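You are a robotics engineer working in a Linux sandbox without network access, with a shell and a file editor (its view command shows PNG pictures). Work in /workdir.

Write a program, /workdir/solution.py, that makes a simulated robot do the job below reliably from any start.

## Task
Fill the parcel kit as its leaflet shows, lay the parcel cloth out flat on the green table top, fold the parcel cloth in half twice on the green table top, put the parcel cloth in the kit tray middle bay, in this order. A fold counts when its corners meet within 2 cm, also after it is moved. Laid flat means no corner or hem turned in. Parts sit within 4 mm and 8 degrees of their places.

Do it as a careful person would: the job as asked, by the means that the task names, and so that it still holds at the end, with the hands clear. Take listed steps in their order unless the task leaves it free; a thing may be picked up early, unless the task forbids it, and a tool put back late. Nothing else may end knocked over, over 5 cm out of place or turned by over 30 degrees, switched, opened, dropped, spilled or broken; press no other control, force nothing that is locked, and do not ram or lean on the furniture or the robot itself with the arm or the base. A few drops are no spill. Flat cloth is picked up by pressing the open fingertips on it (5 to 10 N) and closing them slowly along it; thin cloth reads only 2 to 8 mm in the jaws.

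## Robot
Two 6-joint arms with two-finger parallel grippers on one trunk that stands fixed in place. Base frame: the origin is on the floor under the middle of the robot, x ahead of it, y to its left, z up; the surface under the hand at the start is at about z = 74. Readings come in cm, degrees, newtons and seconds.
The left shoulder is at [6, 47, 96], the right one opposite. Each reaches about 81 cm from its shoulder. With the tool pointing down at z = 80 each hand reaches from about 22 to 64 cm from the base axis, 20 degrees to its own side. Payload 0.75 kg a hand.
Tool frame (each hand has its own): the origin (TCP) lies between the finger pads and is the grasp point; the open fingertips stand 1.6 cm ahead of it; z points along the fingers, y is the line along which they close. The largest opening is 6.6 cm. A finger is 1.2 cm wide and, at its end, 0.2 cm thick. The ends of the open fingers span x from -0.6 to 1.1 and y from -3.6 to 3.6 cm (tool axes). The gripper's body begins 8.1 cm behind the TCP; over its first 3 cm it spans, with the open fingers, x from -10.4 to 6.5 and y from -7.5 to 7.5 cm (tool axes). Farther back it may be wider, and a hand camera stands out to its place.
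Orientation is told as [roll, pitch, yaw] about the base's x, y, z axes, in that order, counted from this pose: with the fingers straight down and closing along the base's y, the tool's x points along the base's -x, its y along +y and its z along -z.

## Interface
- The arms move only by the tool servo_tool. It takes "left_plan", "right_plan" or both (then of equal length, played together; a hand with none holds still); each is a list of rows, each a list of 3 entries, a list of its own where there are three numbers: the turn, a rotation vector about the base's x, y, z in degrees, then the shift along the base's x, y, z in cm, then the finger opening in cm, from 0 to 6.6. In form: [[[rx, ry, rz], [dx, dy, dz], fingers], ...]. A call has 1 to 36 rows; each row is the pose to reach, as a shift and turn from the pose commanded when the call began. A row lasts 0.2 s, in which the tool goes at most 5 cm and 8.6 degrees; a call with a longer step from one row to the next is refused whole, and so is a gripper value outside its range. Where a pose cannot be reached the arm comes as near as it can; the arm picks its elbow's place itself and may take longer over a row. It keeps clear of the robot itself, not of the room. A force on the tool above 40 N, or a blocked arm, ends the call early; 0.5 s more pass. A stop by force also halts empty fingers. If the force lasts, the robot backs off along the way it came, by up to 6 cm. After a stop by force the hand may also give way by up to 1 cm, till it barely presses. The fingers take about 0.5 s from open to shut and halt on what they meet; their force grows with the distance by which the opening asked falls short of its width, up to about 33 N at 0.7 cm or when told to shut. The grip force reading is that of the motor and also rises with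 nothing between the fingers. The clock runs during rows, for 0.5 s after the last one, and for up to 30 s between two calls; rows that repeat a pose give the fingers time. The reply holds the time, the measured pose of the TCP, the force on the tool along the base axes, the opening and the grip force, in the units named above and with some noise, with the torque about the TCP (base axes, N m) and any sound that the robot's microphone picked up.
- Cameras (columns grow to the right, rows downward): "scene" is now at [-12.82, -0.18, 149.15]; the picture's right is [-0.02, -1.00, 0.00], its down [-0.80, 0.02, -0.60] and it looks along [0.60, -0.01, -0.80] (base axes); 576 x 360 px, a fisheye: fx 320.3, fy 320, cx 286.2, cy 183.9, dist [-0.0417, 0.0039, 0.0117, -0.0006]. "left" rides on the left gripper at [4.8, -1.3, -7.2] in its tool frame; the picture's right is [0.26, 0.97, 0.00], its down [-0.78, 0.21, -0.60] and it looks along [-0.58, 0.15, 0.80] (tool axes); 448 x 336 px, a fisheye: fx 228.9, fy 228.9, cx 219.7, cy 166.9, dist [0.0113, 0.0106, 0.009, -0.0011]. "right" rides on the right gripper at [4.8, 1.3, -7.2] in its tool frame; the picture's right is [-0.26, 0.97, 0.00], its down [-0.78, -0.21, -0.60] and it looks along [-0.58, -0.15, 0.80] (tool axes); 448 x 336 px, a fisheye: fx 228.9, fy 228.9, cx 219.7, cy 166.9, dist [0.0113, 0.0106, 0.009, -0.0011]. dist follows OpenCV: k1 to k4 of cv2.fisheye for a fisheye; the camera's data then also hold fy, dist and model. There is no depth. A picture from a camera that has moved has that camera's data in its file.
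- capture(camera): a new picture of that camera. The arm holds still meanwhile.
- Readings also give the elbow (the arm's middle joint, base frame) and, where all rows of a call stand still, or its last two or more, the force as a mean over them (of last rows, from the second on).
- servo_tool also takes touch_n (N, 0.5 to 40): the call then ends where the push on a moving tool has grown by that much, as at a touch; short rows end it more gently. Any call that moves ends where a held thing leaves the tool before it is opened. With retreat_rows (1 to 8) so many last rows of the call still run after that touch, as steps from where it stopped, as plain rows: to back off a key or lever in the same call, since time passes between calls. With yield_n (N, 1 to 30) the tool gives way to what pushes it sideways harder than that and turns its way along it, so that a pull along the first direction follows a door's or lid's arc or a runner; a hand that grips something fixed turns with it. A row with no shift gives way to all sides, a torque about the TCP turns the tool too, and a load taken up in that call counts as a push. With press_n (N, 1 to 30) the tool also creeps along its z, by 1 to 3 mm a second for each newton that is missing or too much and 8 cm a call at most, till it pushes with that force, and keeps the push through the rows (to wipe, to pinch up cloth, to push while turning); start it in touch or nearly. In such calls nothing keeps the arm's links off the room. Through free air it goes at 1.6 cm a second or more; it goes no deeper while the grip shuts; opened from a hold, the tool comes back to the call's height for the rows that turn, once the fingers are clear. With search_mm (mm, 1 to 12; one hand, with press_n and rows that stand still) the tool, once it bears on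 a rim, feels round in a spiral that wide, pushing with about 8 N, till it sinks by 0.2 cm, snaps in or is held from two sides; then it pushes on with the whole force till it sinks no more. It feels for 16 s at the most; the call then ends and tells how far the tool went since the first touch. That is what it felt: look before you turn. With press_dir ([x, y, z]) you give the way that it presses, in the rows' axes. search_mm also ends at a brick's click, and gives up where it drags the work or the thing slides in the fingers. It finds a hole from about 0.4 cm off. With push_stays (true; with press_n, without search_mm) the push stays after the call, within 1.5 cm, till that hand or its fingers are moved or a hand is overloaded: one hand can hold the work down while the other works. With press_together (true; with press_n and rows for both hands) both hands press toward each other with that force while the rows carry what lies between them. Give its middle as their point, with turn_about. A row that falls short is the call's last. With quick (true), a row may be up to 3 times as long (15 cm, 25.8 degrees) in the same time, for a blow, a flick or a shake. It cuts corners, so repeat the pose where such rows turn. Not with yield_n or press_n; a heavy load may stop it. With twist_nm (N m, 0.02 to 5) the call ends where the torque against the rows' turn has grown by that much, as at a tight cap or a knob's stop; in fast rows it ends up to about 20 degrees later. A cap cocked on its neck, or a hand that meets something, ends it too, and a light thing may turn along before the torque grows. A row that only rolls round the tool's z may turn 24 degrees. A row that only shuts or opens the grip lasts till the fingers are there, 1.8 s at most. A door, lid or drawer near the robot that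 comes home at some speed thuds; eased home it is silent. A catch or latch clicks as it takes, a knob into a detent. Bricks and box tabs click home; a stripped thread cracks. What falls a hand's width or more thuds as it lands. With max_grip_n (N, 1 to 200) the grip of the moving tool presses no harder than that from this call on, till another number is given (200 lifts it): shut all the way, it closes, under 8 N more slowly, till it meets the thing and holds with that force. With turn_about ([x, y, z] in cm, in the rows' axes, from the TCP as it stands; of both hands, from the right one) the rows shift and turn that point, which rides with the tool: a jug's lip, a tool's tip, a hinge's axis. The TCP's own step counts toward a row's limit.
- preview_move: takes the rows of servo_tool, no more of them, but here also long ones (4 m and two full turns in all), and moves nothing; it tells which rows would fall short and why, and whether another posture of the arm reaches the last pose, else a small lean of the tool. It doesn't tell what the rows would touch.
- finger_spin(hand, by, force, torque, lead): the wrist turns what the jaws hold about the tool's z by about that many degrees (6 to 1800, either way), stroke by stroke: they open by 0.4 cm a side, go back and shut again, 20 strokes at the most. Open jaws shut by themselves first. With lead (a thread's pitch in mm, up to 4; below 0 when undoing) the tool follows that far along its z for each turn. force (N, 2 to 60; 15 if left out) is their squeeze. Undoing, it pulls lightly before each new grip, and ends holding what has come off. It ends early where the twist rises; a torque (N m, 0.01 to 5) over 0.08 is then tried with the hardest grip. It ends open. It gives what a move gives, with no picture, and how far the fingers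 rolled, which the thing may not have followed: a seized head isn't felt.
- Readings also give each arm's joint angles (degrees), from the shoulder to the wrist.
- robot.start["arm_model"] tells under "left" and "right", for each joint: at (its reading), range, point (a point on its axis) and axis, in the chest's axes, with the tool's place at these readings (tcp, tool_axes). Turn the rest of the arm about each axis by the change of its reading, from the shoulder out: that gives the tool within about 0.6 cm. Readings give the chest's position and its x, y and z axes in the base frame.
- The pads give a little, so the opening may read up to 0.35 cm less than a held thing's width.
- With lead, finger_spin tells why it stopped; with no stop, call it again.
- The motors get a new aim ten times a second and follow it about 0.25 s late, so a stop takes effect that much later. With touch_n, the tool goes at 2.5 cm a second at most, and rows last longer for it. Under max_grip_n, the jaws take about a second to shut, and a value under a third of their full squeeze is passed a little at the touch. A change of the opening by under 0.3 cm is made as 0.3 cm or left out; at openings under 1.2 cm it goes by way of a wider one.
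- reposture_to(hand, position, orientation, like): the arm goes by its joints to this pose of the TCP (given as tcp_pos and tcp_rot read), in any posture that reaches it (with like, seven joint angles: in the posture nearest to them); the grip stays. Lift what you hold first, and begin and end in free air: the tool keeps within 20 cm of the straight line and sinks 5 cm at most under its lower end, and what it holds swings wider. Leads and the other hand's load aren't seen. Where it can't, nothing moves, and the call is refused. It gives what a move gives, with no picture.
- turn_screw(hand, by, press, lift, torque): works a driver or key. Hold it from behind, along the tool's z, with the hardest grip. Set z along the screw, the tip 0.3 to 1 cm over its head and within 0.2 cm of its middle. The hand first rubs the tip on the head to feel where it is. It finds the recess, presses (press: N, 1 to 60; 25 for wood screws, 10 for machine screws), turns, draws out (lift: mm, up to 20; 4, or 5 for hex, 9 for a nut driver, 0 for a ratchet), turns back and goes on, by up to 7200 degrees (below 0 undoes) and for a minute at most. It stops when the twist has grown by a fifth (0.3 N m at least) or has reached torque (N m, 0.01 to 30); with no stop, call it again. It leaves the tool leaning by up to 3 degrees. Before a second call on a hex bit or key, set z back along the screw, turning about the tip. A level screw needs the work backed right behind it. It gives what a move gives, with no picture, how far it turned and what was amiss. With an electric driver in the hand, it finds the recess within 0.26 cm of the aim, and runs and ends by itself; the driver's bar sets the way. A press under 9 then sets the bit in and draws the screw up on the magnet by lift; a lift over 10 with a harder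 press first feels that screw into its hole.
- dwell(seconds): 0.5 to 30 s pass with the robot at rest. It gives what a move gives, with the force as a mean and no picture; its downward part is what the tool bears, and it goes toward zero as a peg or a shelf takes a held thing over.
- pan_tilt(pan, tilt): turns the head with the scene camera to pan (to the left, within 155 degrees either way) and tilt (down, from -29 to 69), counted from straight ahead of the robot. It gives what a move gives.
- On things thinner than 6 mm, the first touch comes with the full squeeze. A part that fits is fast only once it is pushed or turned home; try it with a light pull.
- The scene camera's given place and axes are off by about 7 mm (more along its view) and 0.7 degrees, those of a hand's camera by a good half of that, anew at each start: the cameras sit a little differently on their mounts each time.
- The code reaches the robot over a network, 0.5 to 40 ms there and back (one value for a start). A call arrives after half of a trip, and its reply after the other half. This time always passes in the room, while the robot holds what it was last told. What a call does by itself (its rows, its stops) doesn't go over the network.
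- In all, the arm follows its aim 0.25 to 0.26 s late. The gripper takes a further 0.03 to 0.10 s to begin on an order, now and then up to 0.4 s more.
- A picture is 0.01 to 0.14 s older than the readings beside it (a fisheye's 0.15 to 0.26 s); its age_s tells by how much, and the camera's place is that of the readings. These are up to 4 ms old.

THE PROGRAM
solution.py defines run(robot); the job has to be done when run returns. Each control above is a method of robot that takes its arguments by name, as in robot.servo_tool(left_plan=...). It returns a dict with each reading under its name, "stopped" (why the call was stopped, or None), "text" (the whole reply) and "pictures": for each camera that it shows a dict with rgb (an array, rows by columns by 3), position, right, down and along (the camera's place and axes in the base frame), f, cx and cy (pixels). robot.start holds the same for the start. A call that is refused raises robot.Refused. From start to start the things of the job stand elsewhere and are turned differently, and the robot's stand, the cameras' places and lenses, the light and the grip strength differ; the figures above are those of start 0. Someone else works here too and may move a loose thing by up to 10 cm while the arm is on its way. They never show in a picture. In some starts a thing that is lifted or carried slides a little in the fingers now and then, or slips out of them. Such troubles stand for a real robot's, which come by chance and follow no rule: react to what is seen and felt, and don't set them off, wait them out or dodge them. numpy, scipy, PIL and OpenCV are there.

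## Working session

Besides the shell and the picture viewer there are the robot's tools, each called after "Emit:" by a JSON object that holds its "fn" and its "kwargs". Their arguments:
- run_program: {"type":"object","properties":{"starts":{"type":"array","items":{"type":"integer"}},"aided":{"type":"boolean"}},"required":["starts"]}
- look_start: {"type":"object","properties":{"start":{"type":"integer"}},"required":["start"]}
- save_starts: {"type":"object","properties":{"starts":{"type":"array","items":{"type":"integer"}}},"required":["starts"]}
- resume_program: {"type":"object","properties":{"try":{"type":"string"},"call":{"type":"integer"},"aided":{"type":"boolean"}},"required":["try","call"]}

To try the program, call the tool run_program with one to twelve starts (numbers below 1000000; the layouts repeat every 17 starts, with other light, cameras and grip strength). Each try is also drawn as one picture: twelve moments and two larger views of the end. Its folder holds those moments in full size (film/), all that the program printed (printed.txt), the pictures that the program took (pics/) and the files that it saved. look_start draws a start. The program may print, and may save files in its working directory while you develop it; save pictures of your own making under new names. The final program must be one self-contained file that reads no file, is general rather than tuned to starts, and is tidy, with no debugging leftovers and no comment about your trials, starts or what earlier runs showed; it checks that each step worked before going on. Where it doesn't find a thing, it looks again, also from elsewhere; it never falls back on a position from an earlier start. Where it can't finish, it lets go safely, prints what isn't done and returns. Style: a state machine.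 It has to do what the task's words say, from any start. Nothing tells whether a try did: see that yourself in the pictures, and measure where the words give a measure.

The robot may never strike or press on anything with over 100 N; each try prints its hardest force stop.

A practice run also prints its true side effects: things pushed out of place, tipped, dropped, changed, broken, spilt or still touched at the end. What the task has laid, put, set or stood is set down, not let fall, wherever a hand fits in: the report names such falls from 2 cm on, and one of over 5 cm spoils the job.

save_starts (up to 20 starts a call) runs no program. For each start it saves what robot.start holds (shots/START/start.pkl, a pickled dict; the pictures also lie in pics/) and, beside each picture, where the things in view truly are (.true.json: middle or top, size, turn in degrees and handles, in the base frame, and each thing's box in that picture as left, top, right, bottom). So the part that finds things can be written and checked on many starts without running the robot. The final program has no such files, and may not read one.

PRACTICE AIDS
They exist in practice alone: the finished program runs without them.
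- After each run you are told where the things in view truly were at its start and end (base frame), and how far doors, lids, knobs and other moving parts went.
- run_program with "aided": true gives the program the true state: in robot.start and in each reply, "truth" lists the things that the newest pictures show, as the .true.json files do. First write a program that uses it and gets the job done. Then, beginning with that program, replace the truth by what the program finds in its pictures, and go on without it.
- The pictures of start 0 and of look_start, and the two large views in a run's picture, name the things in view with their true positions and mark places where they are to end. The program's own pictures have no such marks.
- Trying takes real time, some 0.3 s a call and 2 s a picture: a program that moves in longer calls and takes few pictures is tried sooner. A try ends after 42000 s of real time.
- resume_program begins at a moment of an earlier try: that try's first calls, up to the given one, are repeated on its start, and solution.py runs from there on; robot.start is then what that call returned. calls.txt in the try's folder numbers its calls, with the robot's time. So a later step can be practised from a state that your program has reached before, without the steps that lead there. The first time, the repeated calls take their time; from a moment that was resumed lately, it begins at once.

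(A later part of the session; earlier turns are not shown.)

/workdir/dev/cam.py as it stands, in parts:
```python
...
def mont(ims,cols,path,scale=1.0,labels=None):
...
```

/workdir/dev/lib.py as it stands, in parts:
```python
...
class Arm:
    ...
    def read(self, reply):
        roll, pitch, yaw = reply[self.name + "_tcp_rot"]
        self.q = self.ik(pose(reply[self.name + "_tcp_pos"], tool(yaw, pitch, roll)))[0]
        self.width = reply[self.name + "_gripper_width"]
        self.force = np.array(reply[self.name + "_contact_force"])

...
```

```bash
cd /workdir; for d in runs/015_*; do echo "== $d $(grep -o 'REAL MIN.*' $d/log.txt)"; awk '/STATE inspect/{f=1} f' $d/log.txt | grep -E "\] (lay |TRUE look|RETRY|fetch|FAULT|hang)" | sed -E 's/TRUE look.*open ([0-9.]+) top ([0-9.]+)/open \1/; s/\] lay ([^P]*)\(P.*/] lay \1/; s/RETRY a move was stopped: stopped in row [0-9]+/RETRY/; s/; the commanded.*//; s/the held thing left the tool/left/' | cut -c1-90 | awk '{printf "%s | ", $0} END{print ""}' | sed -E 's/\[([0-9]+) [0-9]+\]/\1/g; s/ d01 [0-9.]+ d32 [0-9.]+ d03 [0-9.]+ d12 [0-9.]+ max [0-9.]+//g'; done
```

```text
== runs/015_start34 REAL MIN 111.11 cpu 64.76
349 open 0.33 | 370 lay 36.79 1.00 19.20 26.10 0 0  | 390 open 0.85 | 401 lay 37.61 -1.00 19.20 26.10 0 0  | 422 open 0.98 | 452 RETRY the tail of the cloth does not lie down flat | 462 open 0.48 | 475 hang (26.80 19.00) | 475 lay 26.51 -1.00 21.25 22.00 0 0  | 489 open 0.53 | 506 lay 41.48 1.00 20.75 23.00 0 0  | 524 open 0.44 | 536 lay 35.07 -1.00 19.20 26.10 0 0  | 550 open 0.81 | 550 fetch right [46.49 -8.27 74.  ] [36.63 -5.98 75.  ] | 568 open 0.16 | 593 lay 37.77 1.00 19.20 26.10 0 0  | 
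== runs/015_start35 REAL MIN 75.77 cpu 48.14
335 open 0.29 | 344 RETRY (left hand): left | 353 open 0.29 | 384 lay 35.14 1.00 23.16 26.10 0 0  | 405 open 0.77 | 417 lay 41.92 1.00 24.71 23.00 0 0  | 431 open 0.58 | 444 hang (41.00 37.50) | 444 lay 23.91 -1.00 23.16 37.50 0 0  | 466 open 0.74 | 480 hang (23.00 22.50) | 480 lay 26.67 1.00 24.96 22.50 0 0  | 494 open 0.78 | 
== runs/015_start36 REAL MIN 71.83 cpu 46.04
334 open 0.31 | 343 RETRY (left hand): left | 352 open 0.32 | 361 RETRY (left hand): left | 370 open 0.34 | 400 lay 35.77 1.00 19.20 26.10 0 0  | 420 open 0.92 | 432 lay 37.63 -1.00 19.20 26.10 0 0  | 447 open 0.88 | 458 lay 36.27 1.00 19.20 26.10 0 0  | 
== runs/015_start37 REAL MIN 69.10 cpu 49.21
329 open 0.35 | 356 lay 35.88 1.00 20.55 26.10 0 0  | 376 open 0.97 | 378 RETRY a move was stopped: the arm fell short | 395 open 0.97 | 397 RETRY a move was stopped: the arm fell short | 414 open 0.97 | 434 RETRY the hands cannot carry the cloth that way | 445 open 0.50 | 452 RETRY (left hand): left | 461 open 0.48 | 474 hang (26.80 20.00) | 474 lay 25.27 -1.00 22.60 22.00 0 0  | 
== runs/015_start39 REAL MIN 71.40 cpu 59.91
320 open 0.27 | 344 lay 36.89 1.00 19.20 26.10 0 0  | 365 open 0.78 | 377 lay 34.84 1.00 19.20 26.10 0 0  | 397 open 0.92 | 409 lay 38.54 -1.00 19.20 26.10 0 0  | 429 open 0.97 | 441 lay 37.73 -1.00 19.20 26.10 0 0  | 461 open 0.97 | 463 RETRY a move was stopped: the arm fell short | 480 open 0.97 | 483 RETRY a move was stopped: the arm fell short | 500 open 0.97 | 503 RETRY a move was stopped: the arm fell short | 520 open 0.97 | 523 RETRY a move was stopped: the arm fell short | 540 open 0.97 | 543 RETRY a move was stopped: the arm fell short | 
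== runs/015_start41 REAL MIN 68.90 cpu 44.75
330 open 0.32 | 339 RETRY (left hand): left | 348 open 0.34 | 370 lay 36.38 1.00 21.57 26.10 0 0  | 384 open 0.92 | 392 RETRY (left hand): left | 401 open 0.93 | 413 lay 37.14 -1.00 21.57 26.10 0 0  | 428 open 0.91 | 440 lay 36.96 -1.00 21.57 26.10 0 0  | 
== runs/015_start42 REAL MIN 83.70 cpu 48.10
316 open 0.34 | 345 lay 36.88 1.00 21.84 26.10 0 0  | 365 open 0.97 | 382 lay 36.77 -1.00 21.84 26.10 0 0  | 403 open 0.99 | 440 open 0.47 | 440 FAULT it measures 20.7 by 28.3 cm | 486 open 0.27 | 
== runs/015_start44 REAL MIN 73.12 cpu 54.11
348 open 0.34 | 375 lay 34.83 1.00 20.37 26.10 0 0  | 396 open 0.82 | 408 lay 37.62 -1.00 20.37 26.10 0 0  | 428 open 0.98 | 435 RETRY (left hand): left | 450 open 0.96 | 462 lay 37.83 -1.00 20.37 26.10 0 0  | 482 open 0.99 | 494 lay 37.61 -1.00 20.37 26.10 0 0  | 514 open 0.99 | 
== runs/015_start46 REAL MIN 77.77 cpu 46.39
302 open 0.33 | 324 RETRY (right hand): left | 336 open 0.23 | 363 lay 41.66 1.00 23.72 23.00 0 0  | 384 open 0.58 | 384 fetch left [23.08 -7.27 74.  ] [39.46 -5.31 75.  ] | 408 open 0.53 | 433 lay 37.19 -1.00 22.17 26.10 0 0  | 448 open 0.93 | 461 lay 36.16 -1.00 22.17 26.10 0 0  | 
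== runs/015_start47 REAL MIN 64.65 cpu 48.30
297 open 0.32 | 318 lay 41.58 -1.00 20.75 23.00 0 0  | 333 open 0.55 | 344 lay 42.07 -1.00 20.75 23.00 0 0  | 357 open 0.57 | 364 RETRY (left hand): left | 373 open 0.56 | 383 lay 41.27 -1.00 20.75 23.00 0 0  | 400 open 0.54 | 408 RETRY (right hand): left | 
== runs/015_start48 REAL MIN 98.62 cpu 214.28
397 open 0.31 | 421 lay 41.82 -1.00 23.55 23.00 0 0  | 435 open 0.59 | 445 lay 42.44 -1.00 23.55 23.00 0 0  | 459 open 0.58 | 469 lay 42.31 -1.00 23.55 23.00 0 0  | 482 open 0.55 | 494 lay 36.52 1.00 22.00 26.10 3.50 3 None | 494 RETRY the hands cannot carry the cloth that way | 505 open 0.32 | 518 lay 35.97 1.00 22.00 26.10 0 0  | 538 open 0.43 | 
== runs/015_start50 REAL MIN 86.70 cpu 47.79
333 open 0.30 | 361 lay 35.95 1.00 22.83 26.10 0 0  | 381 open 0.95 | 400 lay 38.59 -1.00 22.83 26.10 0 0  | 414 open 0.98 | 450 open 0.50 | 492 open 0.27 | 492 FAULT it measures 16.5 by 21.1 cm | 
```

```bash
cd /workdir && for s in 42 50; do echo "=== $s"; grep VARIANT runs/015_start$s/log.txt | cut -c60-; awk '/STATE fold/{f=1} f' runs/015_start$s/log.txt | grep -vE "widths|STATE|did |fold way|stow way|gone|TRUE look|learn" | sed -E 's/ open [0-9.]+ top/ top/; s/ d01.*//' | cut -c1-230; done
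```

```text
=== 42
ind': 1, 'stow': ((0, (1.4, 4.5)), (45, (1.3, 1.3)), (90, (2.6, 1.4))), 'undo': 3.5}
[403 733] fold plan (45 45) ((P(24.94 -6.09 75.69|x -139.1|z -0.355 -0.308 -0.883) P(46.17 -8.11 75.60|x -49.1|z 0.000 0.000 -1.000)) (P(29.23 15.32 75.60|x 135.0|z 0.000 0.000 -1.000) P(29.23 -5.32 75.60|x -135.0|z 0.000 0.000 -1
[408 746] hover tip [ 19.88 -10.48] None
[408 746] hover tip [ 50.09 -12.63] [ 50.08 -12.62  74.  ]
[408 746] TRUE before fold ((23.54 30.90 74.40) (52.32 28.94 74.30) (50.10 -12.43 74.60) (20.53 -10.16 74.10)) top 75.20
[411 751] pressed (([-0.07  0.07 -0.  ] [ 2.5 -3.4 10. ] -0.05 26.75) ([-0.1  -0.09  0.01] [ 4.3  4.4 12.8] 0.03 0.12))
[412 754] stroked (([-0.21 -0.08  0.02] [ 4.4 -9.4  1.8] 0.22) ([ 0.42 -0.35  0.04] [-2.6 -5.3  8. ] 0.25))
[413 756] lifted (0.22 0.25)
[416 756] TRUE taken ((23.54 30.70 74.40) (52.61 28.44 74.10) (49.22 -10.82 77.80) (21.96 -7.58 74.60)) top 77.80
[422 772] tail [29.73 20.05] [29.73 20.51 74.  ]
[422 772] tail [27.18 -8.51] [26.77 -8.82 74.  ]
[422 772] TRUE tail ((29.71 20.43 74.30) (26.65 -8.54 74.80) (45.26 -8.17 92.90) (47.57 16.90 89.20)) top 93.30
[424 775] tail [29.81 20.13] [29.71 20.51 74.  ]
[424 775] tail [27.18 -8.51] [26.72 -8.78 74.  ]
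[424 775] TRUE tail ((29.71 20.43 74.20) (26.65 -8.54 74.80) (35.25 -8.15 84.20) (39.07 16.91 80.50)) top 84.50
[424 775] close ((29.71 20.51) (26.72 -8.78)) (P(33.42 15.96 75.67|x 129.2|z 0.044 -0.054 -0.998) P(31.36 -5.00 75.60|x -140.8|z 0.000 0.000 -1.000))
[428 778] TRUE landing ((29.71 20.53 74.20) (26.55 -8.54 74.80) (28.66 -7.86 76.60) (34.48 17.57 74.20)) top 77.60
[430 781] pressed (([ 0.11 -0.04  0.18] [-2.3  2.6  8.6] 0.09 -4.20) ([0.07 0.1  0.22] [1.4 2.4 8.3] 0.19 -0.54))
[431 784] stroked (([ 0.08 -0.31  0.2 ] [ 3.5 -6.   0.7] 4.62) ([0.1  0.32 0.27] [ 5.6  6.8 -0.8] 4.59))
[436 788] TRUE folded ((30.12 21.22 74.30) (25.86 -8.03 74.30) (27.05 -8.14 75.10) (34.41 20.47 74.30)) top 76.80
[440 792] shape [20.92 25.52 20.48 31.15] area 0.93 0.96 depths -1.28 2.21 tips (0.93 0.55 3.09 1.17) sure 1.00
[440 792] FAULT it measures 20.7 by 28.3 cm
[440 792] fold plan (25 25) ((P(29.78 -2.56 75.84|x -159.8|z 0.259 0.095 -0.961) P(43.65 -3.75 75.60|x 150.2|z 0.000 0.000 -1.000)) (P(33.55 5.17 75.79|x 115.0|z 0.088 -0.188 -0.978) P(33.30 -8.71 75.70|x 65.0|z 0.116 0.250 -0.961
[440 792] route: tight -2.51 [15.69 -1.11] P(45.19 23.21 100.10|x 60.0|z -0.137 -0.221 -0.966) P(25.01 -0.39 85.16|x -159.8|z 0.259 0.095 -0.961)
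[445 804] hover tip [25.69 -8.24] [25.89 -8.26 74.  ]
[445 804] hover tip [ 46.69 -10.01] [ 46.7  -10.16  74.  ]
[445 804] TRUE before fold ((30.12 21.22 74.30) (25.86 -8.03 74.30) (27.05 -8.14 75.10) (34.41 20.47 74.30)) top 76.80
[448 809] pressed (([ 0.14 -0.05  0.19] [ 0.8  0.3 11. ] -0.36 -15.72) ([-0.03 -0.04  0.13] [-2.7 -4.  12.4] -0.06 -0.05))
[449 813] stroked (([ 0.01 -0.11  0.22] [  3.6 -10.5   2.2] 0.39) ([ 0.43 -0.44  0.17] [ -6.4 -10.3  11.6] 0.42))
[450 814] lifted (0.39 0.39)
[453 814] TRUE taken ((29.31 20.33 74.30) (27.39 -5.35 74.30) (27.71 -3.85 76.80) (33.90 19.77 74.20)) top 78.50
[455 816] behind 0.00 1.00
[458 816] TRUE peek ((29.31 20.33 74.30) (27.34 -1.05 78.90) (27.96 0.15 82.10) (33.90 19.77 74.20)) top 83.00
[458 816] true behind False [78.9 82.1]
[463 830] tail [28.89  7.65] [28.54  7.72 74.  ]
[463 830] tail [ 29.82 -10.18] [ 29.45 -10.43  74.  ]
[463 830] TRUE tail ((28.55 7.64 74.10) (40.86 8.29 80.70) (41.35 7.18 83.60) (31.87 9.10 74.10)) top 84.50
[467 840] tail [30.47  8.63] [30.16  8.95 74.  ]
[467 840] tail [ 30.63 -11.26] [ 30.49 -11.64  74.  ]
[467 840] TRUE tail ((30.06 8.72 74.30) (41.66 8.28 80.60) (42.05 7.27 83.50) (32.97 8.88 74.10)) top 84.60
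[469 842] tail [30.47  8.63] [30.13  8.94 74.  ]
[469 842] tail [ 30.72 -11.44] [ 30.49 -11.65  74.  ]
[469 842] TRUE tail ((30.06 8.72 74.30) (36.86 8.34 76.50) (37.25 7.33 79.50) (32.97 8.88 74.10)) top 80.80
[469 842] close ((30.13 8.94) (30.49 -11.65)) (P(36.19 5.45 75.84|x 116.0|z 0.121 -0.248 -0.961) P(36.28 -8.29 75.69|x 66.0|z 0.084 0.190 -0.978))
[473 844] TRUE landing ((30.37 9.02 74.20) (34.25 7.47 74.50) (34.25 7.17 75.70) (33.27 9.28 74.10)) top 78.40
[476 849] pressed (([-0.04 -0.15  0.4 ] [0.  1.1 6.5] 0.03 -16.02) ([0.09 0.2  0.43] [1.4 1.7 5.3] 0.16 12.31))
[477 853] stroked (([-0.04 -0.11  0.08] [ 5.1 -6.9 -2.6] 5.46) ([ 0.01  0.   -0.02] [ 5.2  5.9 -3.8] 5.46))
[482 856] TRUE folded ((29.37 9.33 74.20) (33.67 8.88 74.40) (31.36 8.40 75.20) (32.37 9.49 74.10)) top 77.40
[486 862] shape [16.18 21.35 17.03 20.98] area 1.13 1.16 depths -0.09 0.38 tips (0.61 0.68 16.77 0.61) sure 1.00
[487 862] slab kit tray 58 0.22 P(37.06 -43.66 77.60|x -2.0|z -0.007 -0.006 1.000)
[487 862] stow [29.12  9.73 74.  ] [33.53  4.86 74.  ] -91.08 (P(33.38 1.57 75.79|x 178.9|z 0.208 -0.004 -0.978) P(40.43 -40.45 76.20|x 88.0|z 0.000 0.000 -1.000))
[492 873] pressed (([-0.11 -0.02  0.2 ] [-3.  -6.7 14.2] -0.31 -11.78))
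[493 877] stroked (([-0.27  0.22  0.25] [ 2.9 11.1  3.7] 0.48))
[494 879] lifted (0.48)
[496 879] TRUE taken ((28.99 3.03 75.00) (34.81 4.46 75.20) (29.89 2.52 77.70) (31.48 2.20 74.50)) top 79.50
[498 881] behind 0.00 1.00
[500 881] TRUE peek ((33.15 -0.22 81.70) (38.77 0.91 81.60) (34.05 -0.53 84.40) (35.64 -0.95 81.30)) top 86.20
[500 881] true behind False [81.7 84.4 81.3 81.6]
[504 891] TRUE hanging ((31.85 -48.71 94.60) (32.88 -54.32 93.30) (31.33 -50.20 97.20) (31.32 -51.00 93.70)) top 98.60
[507 896] TRUE landing ((41.90 -36.43 75.20) (42.43 -42.54 74.50) (40.79 -37.62 77.60) (39.28 -38.60 74.50)) top 79.00
[509 899] pressed (([-0.14 -0.09  0.05] [-3.9 -1.9 14.5] -0.21 -0.27))
[510 903] stroked (([-0.36 -0.05 -0.03] [-6.6  0.3 12.1] 6.61))
[514 910] check 133 165 25 194
[514 910] TRUE stowed ((42.61 -36.14 74.50) (45.32 -43.07 74.50) (44.09 -37.26 74.70) (38.98 -38.59 74.50)) top 78.30
[515 915] REAL MIN 83.70 cpu 48.10
=== 50
ind': 1, 'stow': ((90, (2.6, 1.4)), (0, (1.4, 4.5)), (45, (1.3, 1.3))), 'undo': 6, 'angles': ((45, 22, 0), (45, 25, 0))}
[414 781] fold plan (45 45) ((P(27.06 -6.17 75.69|x -138.0|z -0.154 -0.139 -0.978) P(48.08 -7.57 75.67|x -48.0|z -0.047 0.052 -0.998)) (P(29.46 15.32 75.60|x 135.0|z 0.000 0.000 -1.000) P(29.38 -5.40 75.67|x -135.0|z 0.049 0.049 -
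[418 791] hover tip [ 22.37 -10.4 ] [ 22.56 -10.53  74.  ]
[418 791] hover tip [ 52.01 -11.93] [ 51.96 -11.92  74.  ]
[418 791] TRUE before fold ((25.72 30.85 74.50) (53.92 28.15 74.30) (51.73 -12.25 74.80) (22.43 -10.55 74.20)) top 75.20
[421 796] pressed (([-0.03  0.    0.  ] [ 0.4 -1.2  9.1] -0.09 11.86) ([0.03 0.01 0.02] [-2.9 -2.7  9.2] -0.05 -3.91))
[422 800] stroked (([-0.23 -0.03  0.02] [  3.5 -11.2   0.7] 0.19) ([ 0.46 -0.39 -0.02] [6.5 4.3 6.9] 0.26))
[423 802] lifted (0.19 0.26)
[426 802] TRUE taken ((25.22 30.45 74.40) (53.92 28.05 74.40) (50.13 -10.35 78.60) (25.63 -9.25 75.20)) top 78.60
[432 818] tail [30.78 19.91] [30.58 20.13 74.  ]
[432 818] tail [30.54 -8.97] [30.46 -9.27 74.  ]
[432 818] TRUE tail ((30.22 19.85 74.80) (30.03 -8.95 74.40) (45.13 -7.65 93.20) (45.12 16.75 89.30)) top 93.20
[434 821] tail [30.76 19.89] [30.63 20.14 74.  ]
[434 821] tail [30.54 -8.96] [30.32 -9.27 74.  ]
[434 821] TRUE tail ((30.22 19.85 74.80) (30.13 -8.95 74.40) (37.13 -7.35 85.00) (37.22 16.85 81.00)) top 85.00
[434 821] close ((30.63 20.14) (30.32 -9.27)) (P(34.73 15.95 75.67|x 134.4|z 0.049 -0.050 -0.998) P(34.51 -5.17 75.67|x -135.6|z 0.050 0.049 -0.998))
[438 824] TRUE landing ((30.22 19.85 74.90) (30.13 -9.05 74.40) (32.03 -7.35 77.10) (32.02 17.55 74.20)) top 77.10
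[440 827] pressed (([0.12 0.01 0.29] [-0.4  1.1 11.1] -0.19 -4.31) ([0.14 0.03 0.12] [ 1.5  1.2 10. ] 0.09 -4.37))
[441 830] stroked (([ 0.18 -0.07  0.17] [ 4.8 -5.4 -1. ] 4.61) ([0.09 0.15 0.18] [ 6.1  8.2 -0.3] 4.64))
[446 833] TRUE folded ((29.62 20.15 74.70) (29.73 -9.15 74.30) (30.13 -9.05 75.10) (31.42 18.95 74.50)) top 76.80
[450 836] shape [21.1  29.89 20.88 29.76] area 1.03 1.04 depths -0.74 0.24 tips (0.70 0.48 0.80 0.75) sure 1.00
[450 836] fold plan (0 45) ((P(31.49 -2.78 75.91|x -179.9|z 0.407 0.001 -0.914) P(45.56 -4.03 75.67|x -44.9|z 0.099 -0.098 -0.990)) (P(34.10 7.51 75.93|x 90.0|z -0.000 -0.469 -0.883) P(32.67 -6.71 75.60|x -135.0|z 0.000 0.000 -1.0
[455 849] hover tip [30.02 -9.38] [30.09 -9.44 74.  ]
[455 849] hover tip [50.89 -9.34] [50.36 -9.33 74.  ]
[455 849] TRUE before fold ((29.62 20.15 74.70) (29.73 -9.15 74.30) (30.13 -9.05 75.10) (31.42 18.95 74.50)) top 76.80
[458 854] pressed (([-0.15  0.18  0.11] [ 0.9 -3.  10.6] 0.12 -23.09) ([-0.02 -0.09  0.07] [ 3.   2.  11.3] 0.04 8.01))
[459 857] stroked (([0.1  0.24 0.11] [ 2.  -4.4  1.2] 0.93) ([ 0.79 -0.51  0.08] [-2.3 -6.7  8.8] 0.45))
[460 859] lifted (0.90 0.38)
[463 859] TRUE taken ((30.12 19.95 74.80) (30.63 -4.35 74.10) (30.03 -2.95 75.20) (31.72 18.65 74.50)) top 78.10
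[465 861] behind 0.00 0.04
[468 861] TRUE peek ((30.22 20.15 74.80) (31.03 0.95 78.00) (30.13 0.95 79.60) (31.82 18.75 74.50)) top 82.90
[468 861] true behind False [79.6 78. ]
[473 874] tail [28.46  7.3 ] [28.05  7.43 74.  ]
[473 874] tail [ 32.61 -12.58] [ 32.5  -13.09  74.  ]
[473 874] TRUE tail ((28.13 7.25 74.20) (43.93 8.05 79.20) (43.23 8.95 81.30) (30.73 3.95 74.10)) top 86.50
[475 876] tail [28.    6.97] [27.65  7.25 74.  ]
[475 876] tail [ 32.78 -12.55] [ 32.71 -13.09  74.  ]
[475 876] TRUE tail ((27.83 7.05 74.30) (38.43 8.15 75.40) (37.83 8.95 77.50) (30.53 3.85 74.10)) top 81.80
[475 876] close ((27.65 7.25) (32.71 -13.09)) (P(34.41 7.41 75.91|x 104.0|z 0.098 -0.395 -0.914) P(36.59 -6.63 75.67|x -121.0|z -0.072 -0.119 -0.990))
[479 879] TRUE landing ((26.93 6.75 74.40) (35.63 7.55 74.30) (33.93 8.65 74.40) (29.63 3.75 74.10)) top 78.10
[482 884] pressed (([0.01 0.11 0.41] [ 5.1 -5.3  7.3] 0.24 -23.29) ([0.12 0.09 0.29] [2.  1.9 7.9] -0.12 7.38))
[483 887] stroked (([-0.35  0.29 -0.1 ] [ 5.  -5.6 -3.6] 5.50) ([ 0.05 -0.    0.07] [5.6 9.2 0.2] 5.50))
[488 891] TRUE folded ((25.33 5.75 74.40) (34.73 5.95 74.40) (29.83 7.05 74.30) (27.83 2.95 74.10)) top 77.60
[492 893] shape [15.2  22.4  17.85 19.75] area 1.10 1.15 depths -0.29 0.80 tips (1.21 2.11 1.75 0.52) sure 1.00
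[492 893] FAULT it measures 16.5 by 21.1 cm
[493 893] slab kit tray 69 0.20 P(38.16 -42.55 77.62|x -0.5|z 0.006 0.018 1.000)
[493 893] stow [25.04  5.52 74.  ] [30.16  4.16 74.  ] -165.50 (P(33.38 4.90 75.79|x -75.5|z -0.052 0.201 -0.978) P(47.03 -42.32 76.20|x -177.6|z 0.000 0.000 -1.000))
[493 893] route: tight -1.71 [16.08  1.32] P(36.00 -18.89 99.02|x -105.1|z 0.075 0.255 -0.964) P(30.18 4.07 80.79|x -75.5|z -0.052 0.201 -0.978)
[499 908] pressed (([0.17 0.18 0.29] [ 0.3 -0.2 12.3] -0.83 -12.18))
[500 913] stroked (([-0.7   0.36  0.24] [-7.5 -7.9 12.1] 0.45))
[501 914] lifted (0.42)
[503 914] TRUE taken ((29.83 6.85 74.40) (34.83 5.75 74.50) (32.73 9.05 76.70) (32.53 4.35 74.80)) top 78.80
[505 917] behind 0.00 1.00
[507 917] TRUE peek ((31.63 1.25 81.40) (34.73 -0.55 80.20) (34.53 3.85 83.40) (34.53 -0.95 81.60)) top 85.50
[507 917] true behind False [81.4 83.4 80.2 81.6]
[511 926] TRUE hanging ((29.94 -40.55 94.60) (28.04 -42.65 94.10) (32.44 -43.65 96.80) (27.64 -42.65 95.60)) top 99.60
[514 931] TRUE landing ((47.74 -39.15 74.80) (45.64 -45.45 74.80) (50.14 -42.75 74.60) (45.04 -41.25 74.50)) top 79.10
[516 934] pressed (([-0.11 -0.04  0.17] [-4.  -0.5  9.4] -0.38 -0.19))
[517 938] stroked (([-0.08 -0.36  0.  ] [-5.1 -3.5  6.6] 6.59))
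[521 948] check 153 165 3 187
[521 948] TRUE stowed ((49.33 -37.35 74.80) (45.64 -45.85 75.00) (50.84 -42.45 74.50) (45.04 -40.45 74.50)) top 78.80
[522 952] REAL MIN 86.70 cpu 47.79
```

```bash
cd /workdir && cat dev/m.py; ls runs/015_start50/dbg | awk -F_ '$1>=414' | tr '\n' ' '; python3 dev/m.py 015_start50 4 0.8 '0417_*' '0418_*' '0424_*' '0425_*' '0436_*' '0437_*' '0438_*' '0444_*' '0445_*' '0446_*' '0450_top*'
```

```text
# usage: m.py run cols scale pattern...   montage of dbg pictures
import sys,glob; sys.path.insert(0,'/workdir/dev')
from cam import *
run,cols,scale=sys.argv[1],int(sys.argv[2]),float(sys.argv[3])
fs=[f for p in sys.argv[4:] for f in sorted(glob.glob(f'/workdir/runs/{run}/{p}' if '/' in p else f'/workdir/runs/{run}/dbg/*{p}*'))]
mont([np.array(Image.open(f).convert('RGB')) for f in fs],cols,'/workdir/pics/a.png',scale,[f.split('/')[-3][-8:]+' '+f.split('/')[-1] for f in fs]);print(len(fs))
0414_top.jpg 0414_v-scene.jpg 0417_v-left.jpg 0418_v-right.jpg 0424_taken-left.jpg 0425_taken-right.jpg 0426_taken-scene.jpg 0432_v-scene.jpg 0434_v-scene.jpg 0436_landing-left.jpg 0437_landing-right.jpg 0438_landing-scene.jpg 0444_folded-left.jpg 0445_folded-right.jpg 0446_folded-scene.jpg 0448_v-left.jpg 0449_v-right.jpg 0450_top.jpg 0450_v-scene.jpg 0454_v-left.jpg 0455_v-right.jpg 0461_taken-left.jpg 0462_taken-right.jpg 0463_taken-scene.jpg 0465_v-scene.jpg 0466_peek-left.jpg 0467_peek-right.jpg 0468_peek-scene.jpg 0473_v-scene.jpg 0475_v-scene.jpg 0477_landing-left.jpg 0478_landing-right.jpg 0479_landing-scene.jpg 0486_folded-left.jpg 0487_folded-right.jpg 0488_folded-scene.jpg 0490_v-left.jpg 0491_v-right.jpg 0492_top.jpg 0492_v-scene.jpg 0496_v-right.jpg 0502_taken-right.jpg 0503_taken-scene.jpg 0505_v-scene.jpg 0506_peek-right.jpg 0507_peek-scene.jpg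 0510_hanging-right.jpg 0511_hanging-scene.jpg 0513_landing-right.jpg 0514_landing-scene.jpg 0521_check-right.jpg 11
```

View /workdir/pics/a.png

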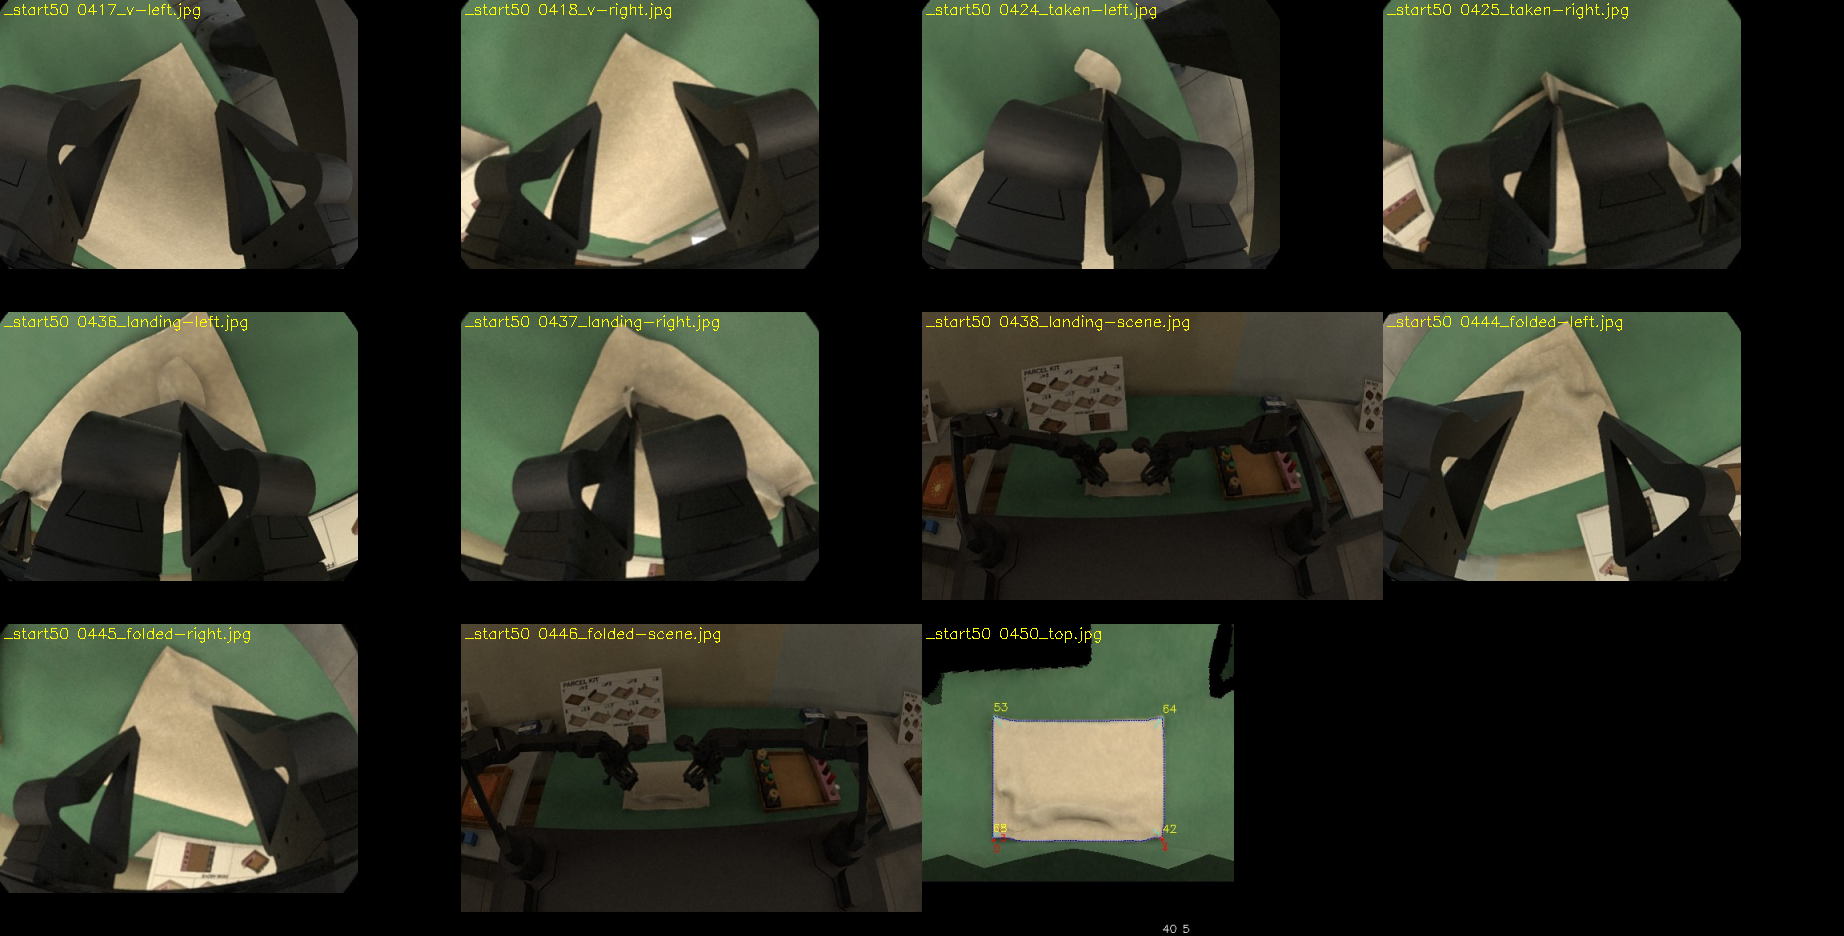

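```bash
cd /workdir && python3 dev/m.py 015_start50 4 0.72 '0454_*' '0455_*' '0461_*' '0462_*' '0466_*' '0467_*' '0477_*' '0478_*' '0486_*' '0487_*' '0492_top*' '0496_*' '0502_*' '0506_*' '0513_*' '0521_*'
```

```text
16
```

View /workdir/pics/a.png

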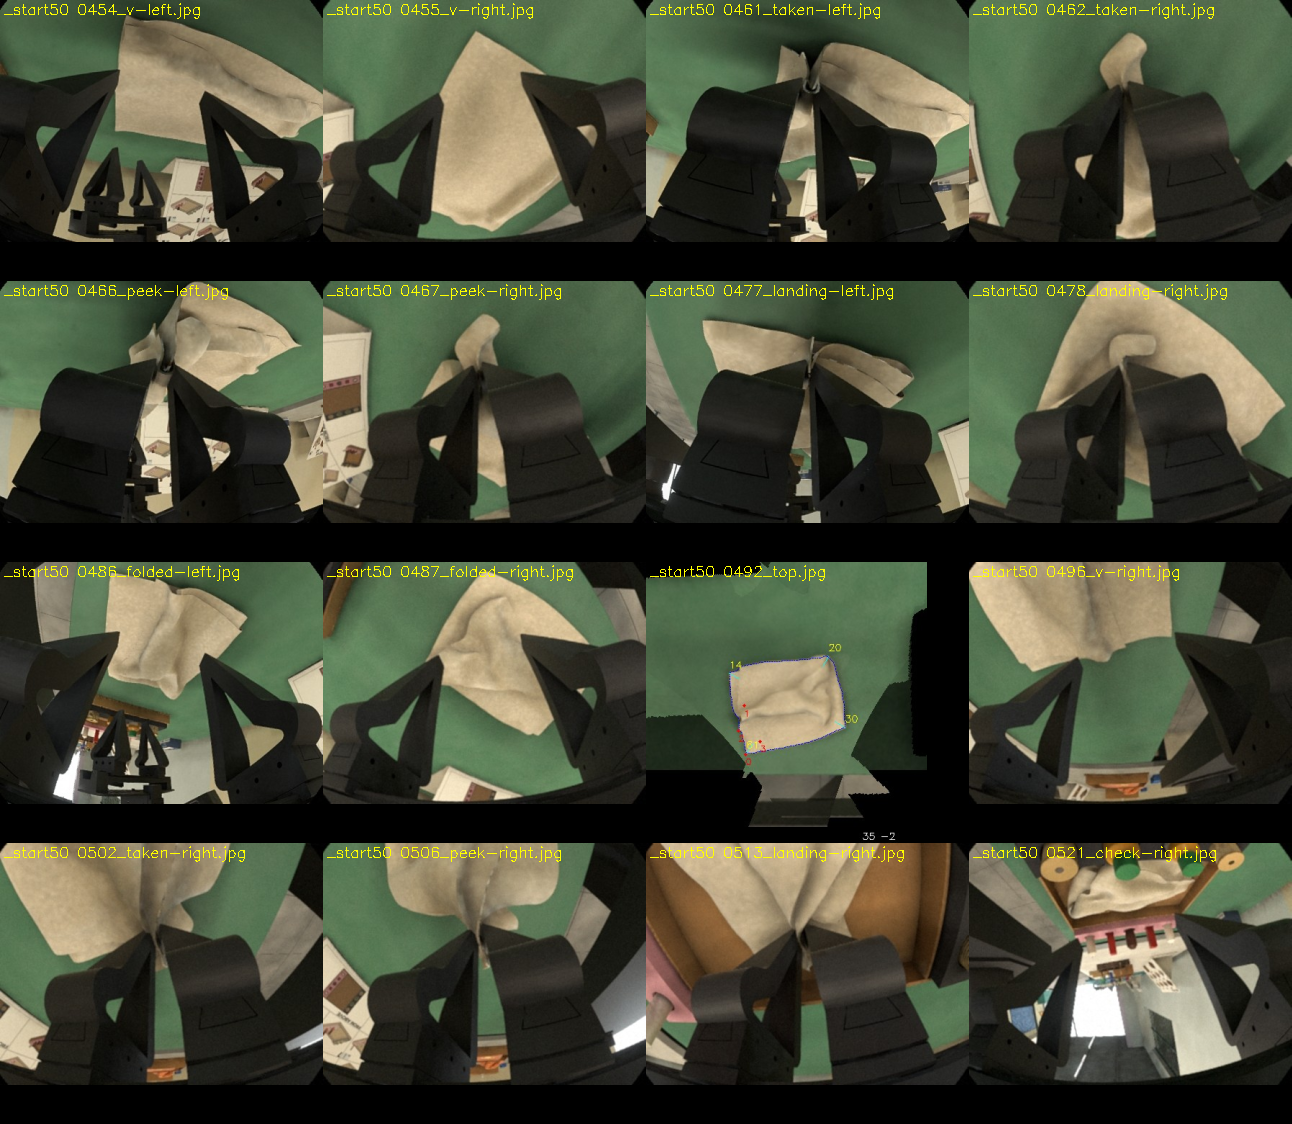

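```bash
cd /workdir
sed -n 1,45p dev/e2.py | cut -c1-220; grep -n -B3 "RETRY a move was stopped: stopped" runs/015_start36/log.txt | cut -c1-200 | head -8; grep -B4 -A1 "fell short" runs/015_start39/log.txt | head -7 | cut -c1-330; grep -E "^ *46[23] " runs/015_start39/calls.txt | cut -c1-200; which gcc cc g++
```

```text
# cloth physics experiment (aided): quick clearing, then lay, fold, fold, stow by the true corners
import os,glob,json,pickle
SEED=int(os.getcwd().split('start')[-1].split('_')[0]) if 'start' in os.getcwd() else 0
ORDER=[0,1,2,3,5,6,8,13,15,4,10,16]
IDX=ORDER.index(SEED) if SEED in ORDER else 0
V=dict(rel=IDX%2,f1=IDX%5,f2=IDX%3,st=IDX//2%2)
def tc(): return next((t for t in dbg.STATE['truth'] if t['name']=='parcel cloth'),None)
def corners(job): return apply(job.bias,np.array(tc()['own_corners']))
def shot(job,name,*arms):
    rig=job.rig
    for a in arms or (None,):
        v=rig.picture(a); snap(name+'_'+(a.name if a else 'scene'),v.rgb)
        keep('view%04d_%s'%(dbg.STATE['n'],name),dict(rgb=v.rgb,lens=v.lens,frame=v.frame,hidden=v.hidden,reference=v.reference,arm=a and a.name,truth=dbg.STATE['truth'],tcps=[b.tcp for b in rig.arms],bias=job.bias,tray=
    if tc():
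        C=corners(job); d=lambda i,j:norm(C[i]-C[j])
        log('SHOT',name,C.round(1).tolist(),'open',tc()['lies_open'],'top',tc()['top_z'],'d01 %.1f d32 %.1f d03 %.1f d12 %.1f'%(d(0,1),d(3,2),d(0,3),d(1,2)),'w',rig.left.width,rig.right.width,'tips',*[apply(a.tcp,PAD).ro
def look(job,name,mid=None):
    rig=job.rig; L,R=rig.arms
    mid=corners(job).mean(0) if mid is None else mid
    for a in rig.arms: a.grip=OPEN
    g={a:rig.viewpoint(a,on_table(mid[:2]+(0,s*5)),33,range(-s*90-30,-s*90+31,15),(-25,-35,-15,-45)) for a,s in ((L,1),(R,-1))}
    g={a:T for a,T in g.items() if T is not None}
    if len(g)==2 and apart(L.balls(g[L],OPEN),R.balls(g[R],OPEN))<3: g.pop(L)
    rig.go_all(g); shot(job,name,*g); shot(job,name)
def clear(job):
    rig,f,kit=job.rig,job.finder,job.kit; L,R=rig.arms
    th=json.load(open(f'/workdir/shots/{SEED%17}/pics/000_scene.true.json'))['things']
    A,B=[],[]
    for t in f.parts:
        c=[x['centre'] for x in th if t.T is not None and x['name']==t.shape.name and norm(np.array(x['centre'])-t.middle)<2.2]
        if c: A.append(c[0][:2]);B.append(t.middle[:2])
    A,B=np.array(A),np.array(B); a,b=A-A.mean(0),B-B.mean(0)
    Rz=turn(2,np.degrees(np.arctan2((a[:,0]*b[:,1]-a[:,1]*b[:,0]).sum(),(a*b).sum())))
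    job.bias=pose(np.r_[B.mean(0)-Rz[:2,:2]@A.mean(0),0],Rz); log('bias',job.bias,len(A),np.abs(apply(job.bias,on_table(A))[:,:2]-B).max())
    job.yc=yc=8
    todo=[t for t in [f.black,f.pink]+f.parts if t.T is not None and t.middle[0]<61 and abs(t.middle[1]-yc)<(42 if isinstance(t.shape,Block) else 32)]
    dump={L:pose((25,84,92),tool(60)),R:pose((25,-92,92),tool(-60))}
    for _ in range(14):
        if not todo: break
        jobs={}
        for arm in (L,R):
            for t in sorted(todo,key=lambda t:norm(t.middle-arm.shoulder)):
                w=kit.picks(arm,t) if all(t is not o for o,_ in jobs.values()) else None
                if w and all(apart(arm.balls(w[0][1],OPEN),o.balls(T,OPEN))>6 for o,(_,T) in jobs.items()): jobs[arm]=(t,w[0][1]); break
        if not jobs: break
362-[334 629] pair 2.08 1.07 1.00 ((left [40.53  7.98] -74.79 0.05) (right [ 44.55 -14.03] 53.71 0.63))
363-[338 636] gone 0.12
364-[342 642] pressed (([ 0.23 -0.17  0.39] [ 3.8 -5.9 10.9] 0.26 -8.29) ([-0.08  0.03  0.13] [-1.2 -0.3 10.4] -0.06 -0.09))
365:[343 647] RETRY a move was stopped: stopped in row 11 (left hand): the held thing left the tool; the commanded pose is now the measured one
--
374-[352 662] pair 2.23 1.38 1.00 ((left [38.16  4.75] -6.78 0.07) (right [ 43.97 -14.28] 50.54 0.53))
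375-[356 670] gone 3.80
376-[360 676] pressed (([ 0.08 -0.12  0.4 ] [-1.   0.4 10.8] -0.34 -0.13) ([-0.04 -0.1   0.08] [ 3.   1.5 14.6] -0.01 -3.84))
[461 814] STATE fold CHECKPOINT 461 27.74 -21.64 813.90
[461 814] fold way ((18.00 -11.20) (47.80 -11.50)) (45 45) [25.  5.] 8.35
[461 814] fold plan (45 45) ((P(22.69 -6.62 75.93|x 44.5|z -0.459 -0.450 -0.766) P(43.78 -7.40 75.74|x -45.5|z -0.097 0.099 -0.990)) (P(28.88 15.67 75.60|x -45.0|z 0.000 0.000 -1.000) P(29.23 -5.32 75.60|x -135.0|z 0.000 0.000 -1.000)))
[462 818] learn: outlier left [-0.04 -0.08 -0.6  -0.87  0.42  0.55]
[463 818] RETRY a move was stopped: the arm fell short
[463 818] STATE regain CHECKPOINT 463 17.84 -12.41 818.30
--
462 817.6 s servo_tool
463 818.3 s servo_toolwhich: no gcc in (/usr/local/sbin:/usr/local/bin:/usr/sbin:/usr/bin:/sbin:/bin)
which: no cc in (/usr/local/sbin:/usr/local/bin:/usr/sbin:/usr/bin:/sbin:/bin)
which: no g++ in (/usr/local/sbin:/usr/local/bin:/usr/sbin:/usr/bin:/sbin:/bin)
```

```bash
cd /workdir && python3 - <<'EOF'
import sys,glob; sys.path.insert(0,'dev')
from cam import *
ims=[];names=[]
for s in (34,35,36,39,41,46,47,48):
    fs=sorted(glob.glob(f'runs/015_start{s}/dbg/*_top.jpg')); L=open(f'runs/015_start{s}/log.txt').read().splitlines()
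    lays=[int(l[1:].split()[0]) for l in L if '] lay ' in l]; keep=[fs[0]]
    for n in lays:
        nx=[f for f in fs if int(f.split('/')[-1][:4])>n]
        if nx and nx[0] not in keep: keep.append(nx[0])
    keep=keep[:5]
    ims+=[np.array(Image.open(f)) for f in keep]+[np.zeros((390,390,3),np.uint8)]*(5-len(keep)); names+=['%d %s'%(s,f.split('/')[-1][:4]) for f in keep]+['']*(5-len(keep))
order=[r*5+c for c in range(5) for r in range(8)]
mont([ims[k] for k in order],8,'pics/a.png',0.6,[names[k] for k in order])
EOF
```

```text
(no output)
```

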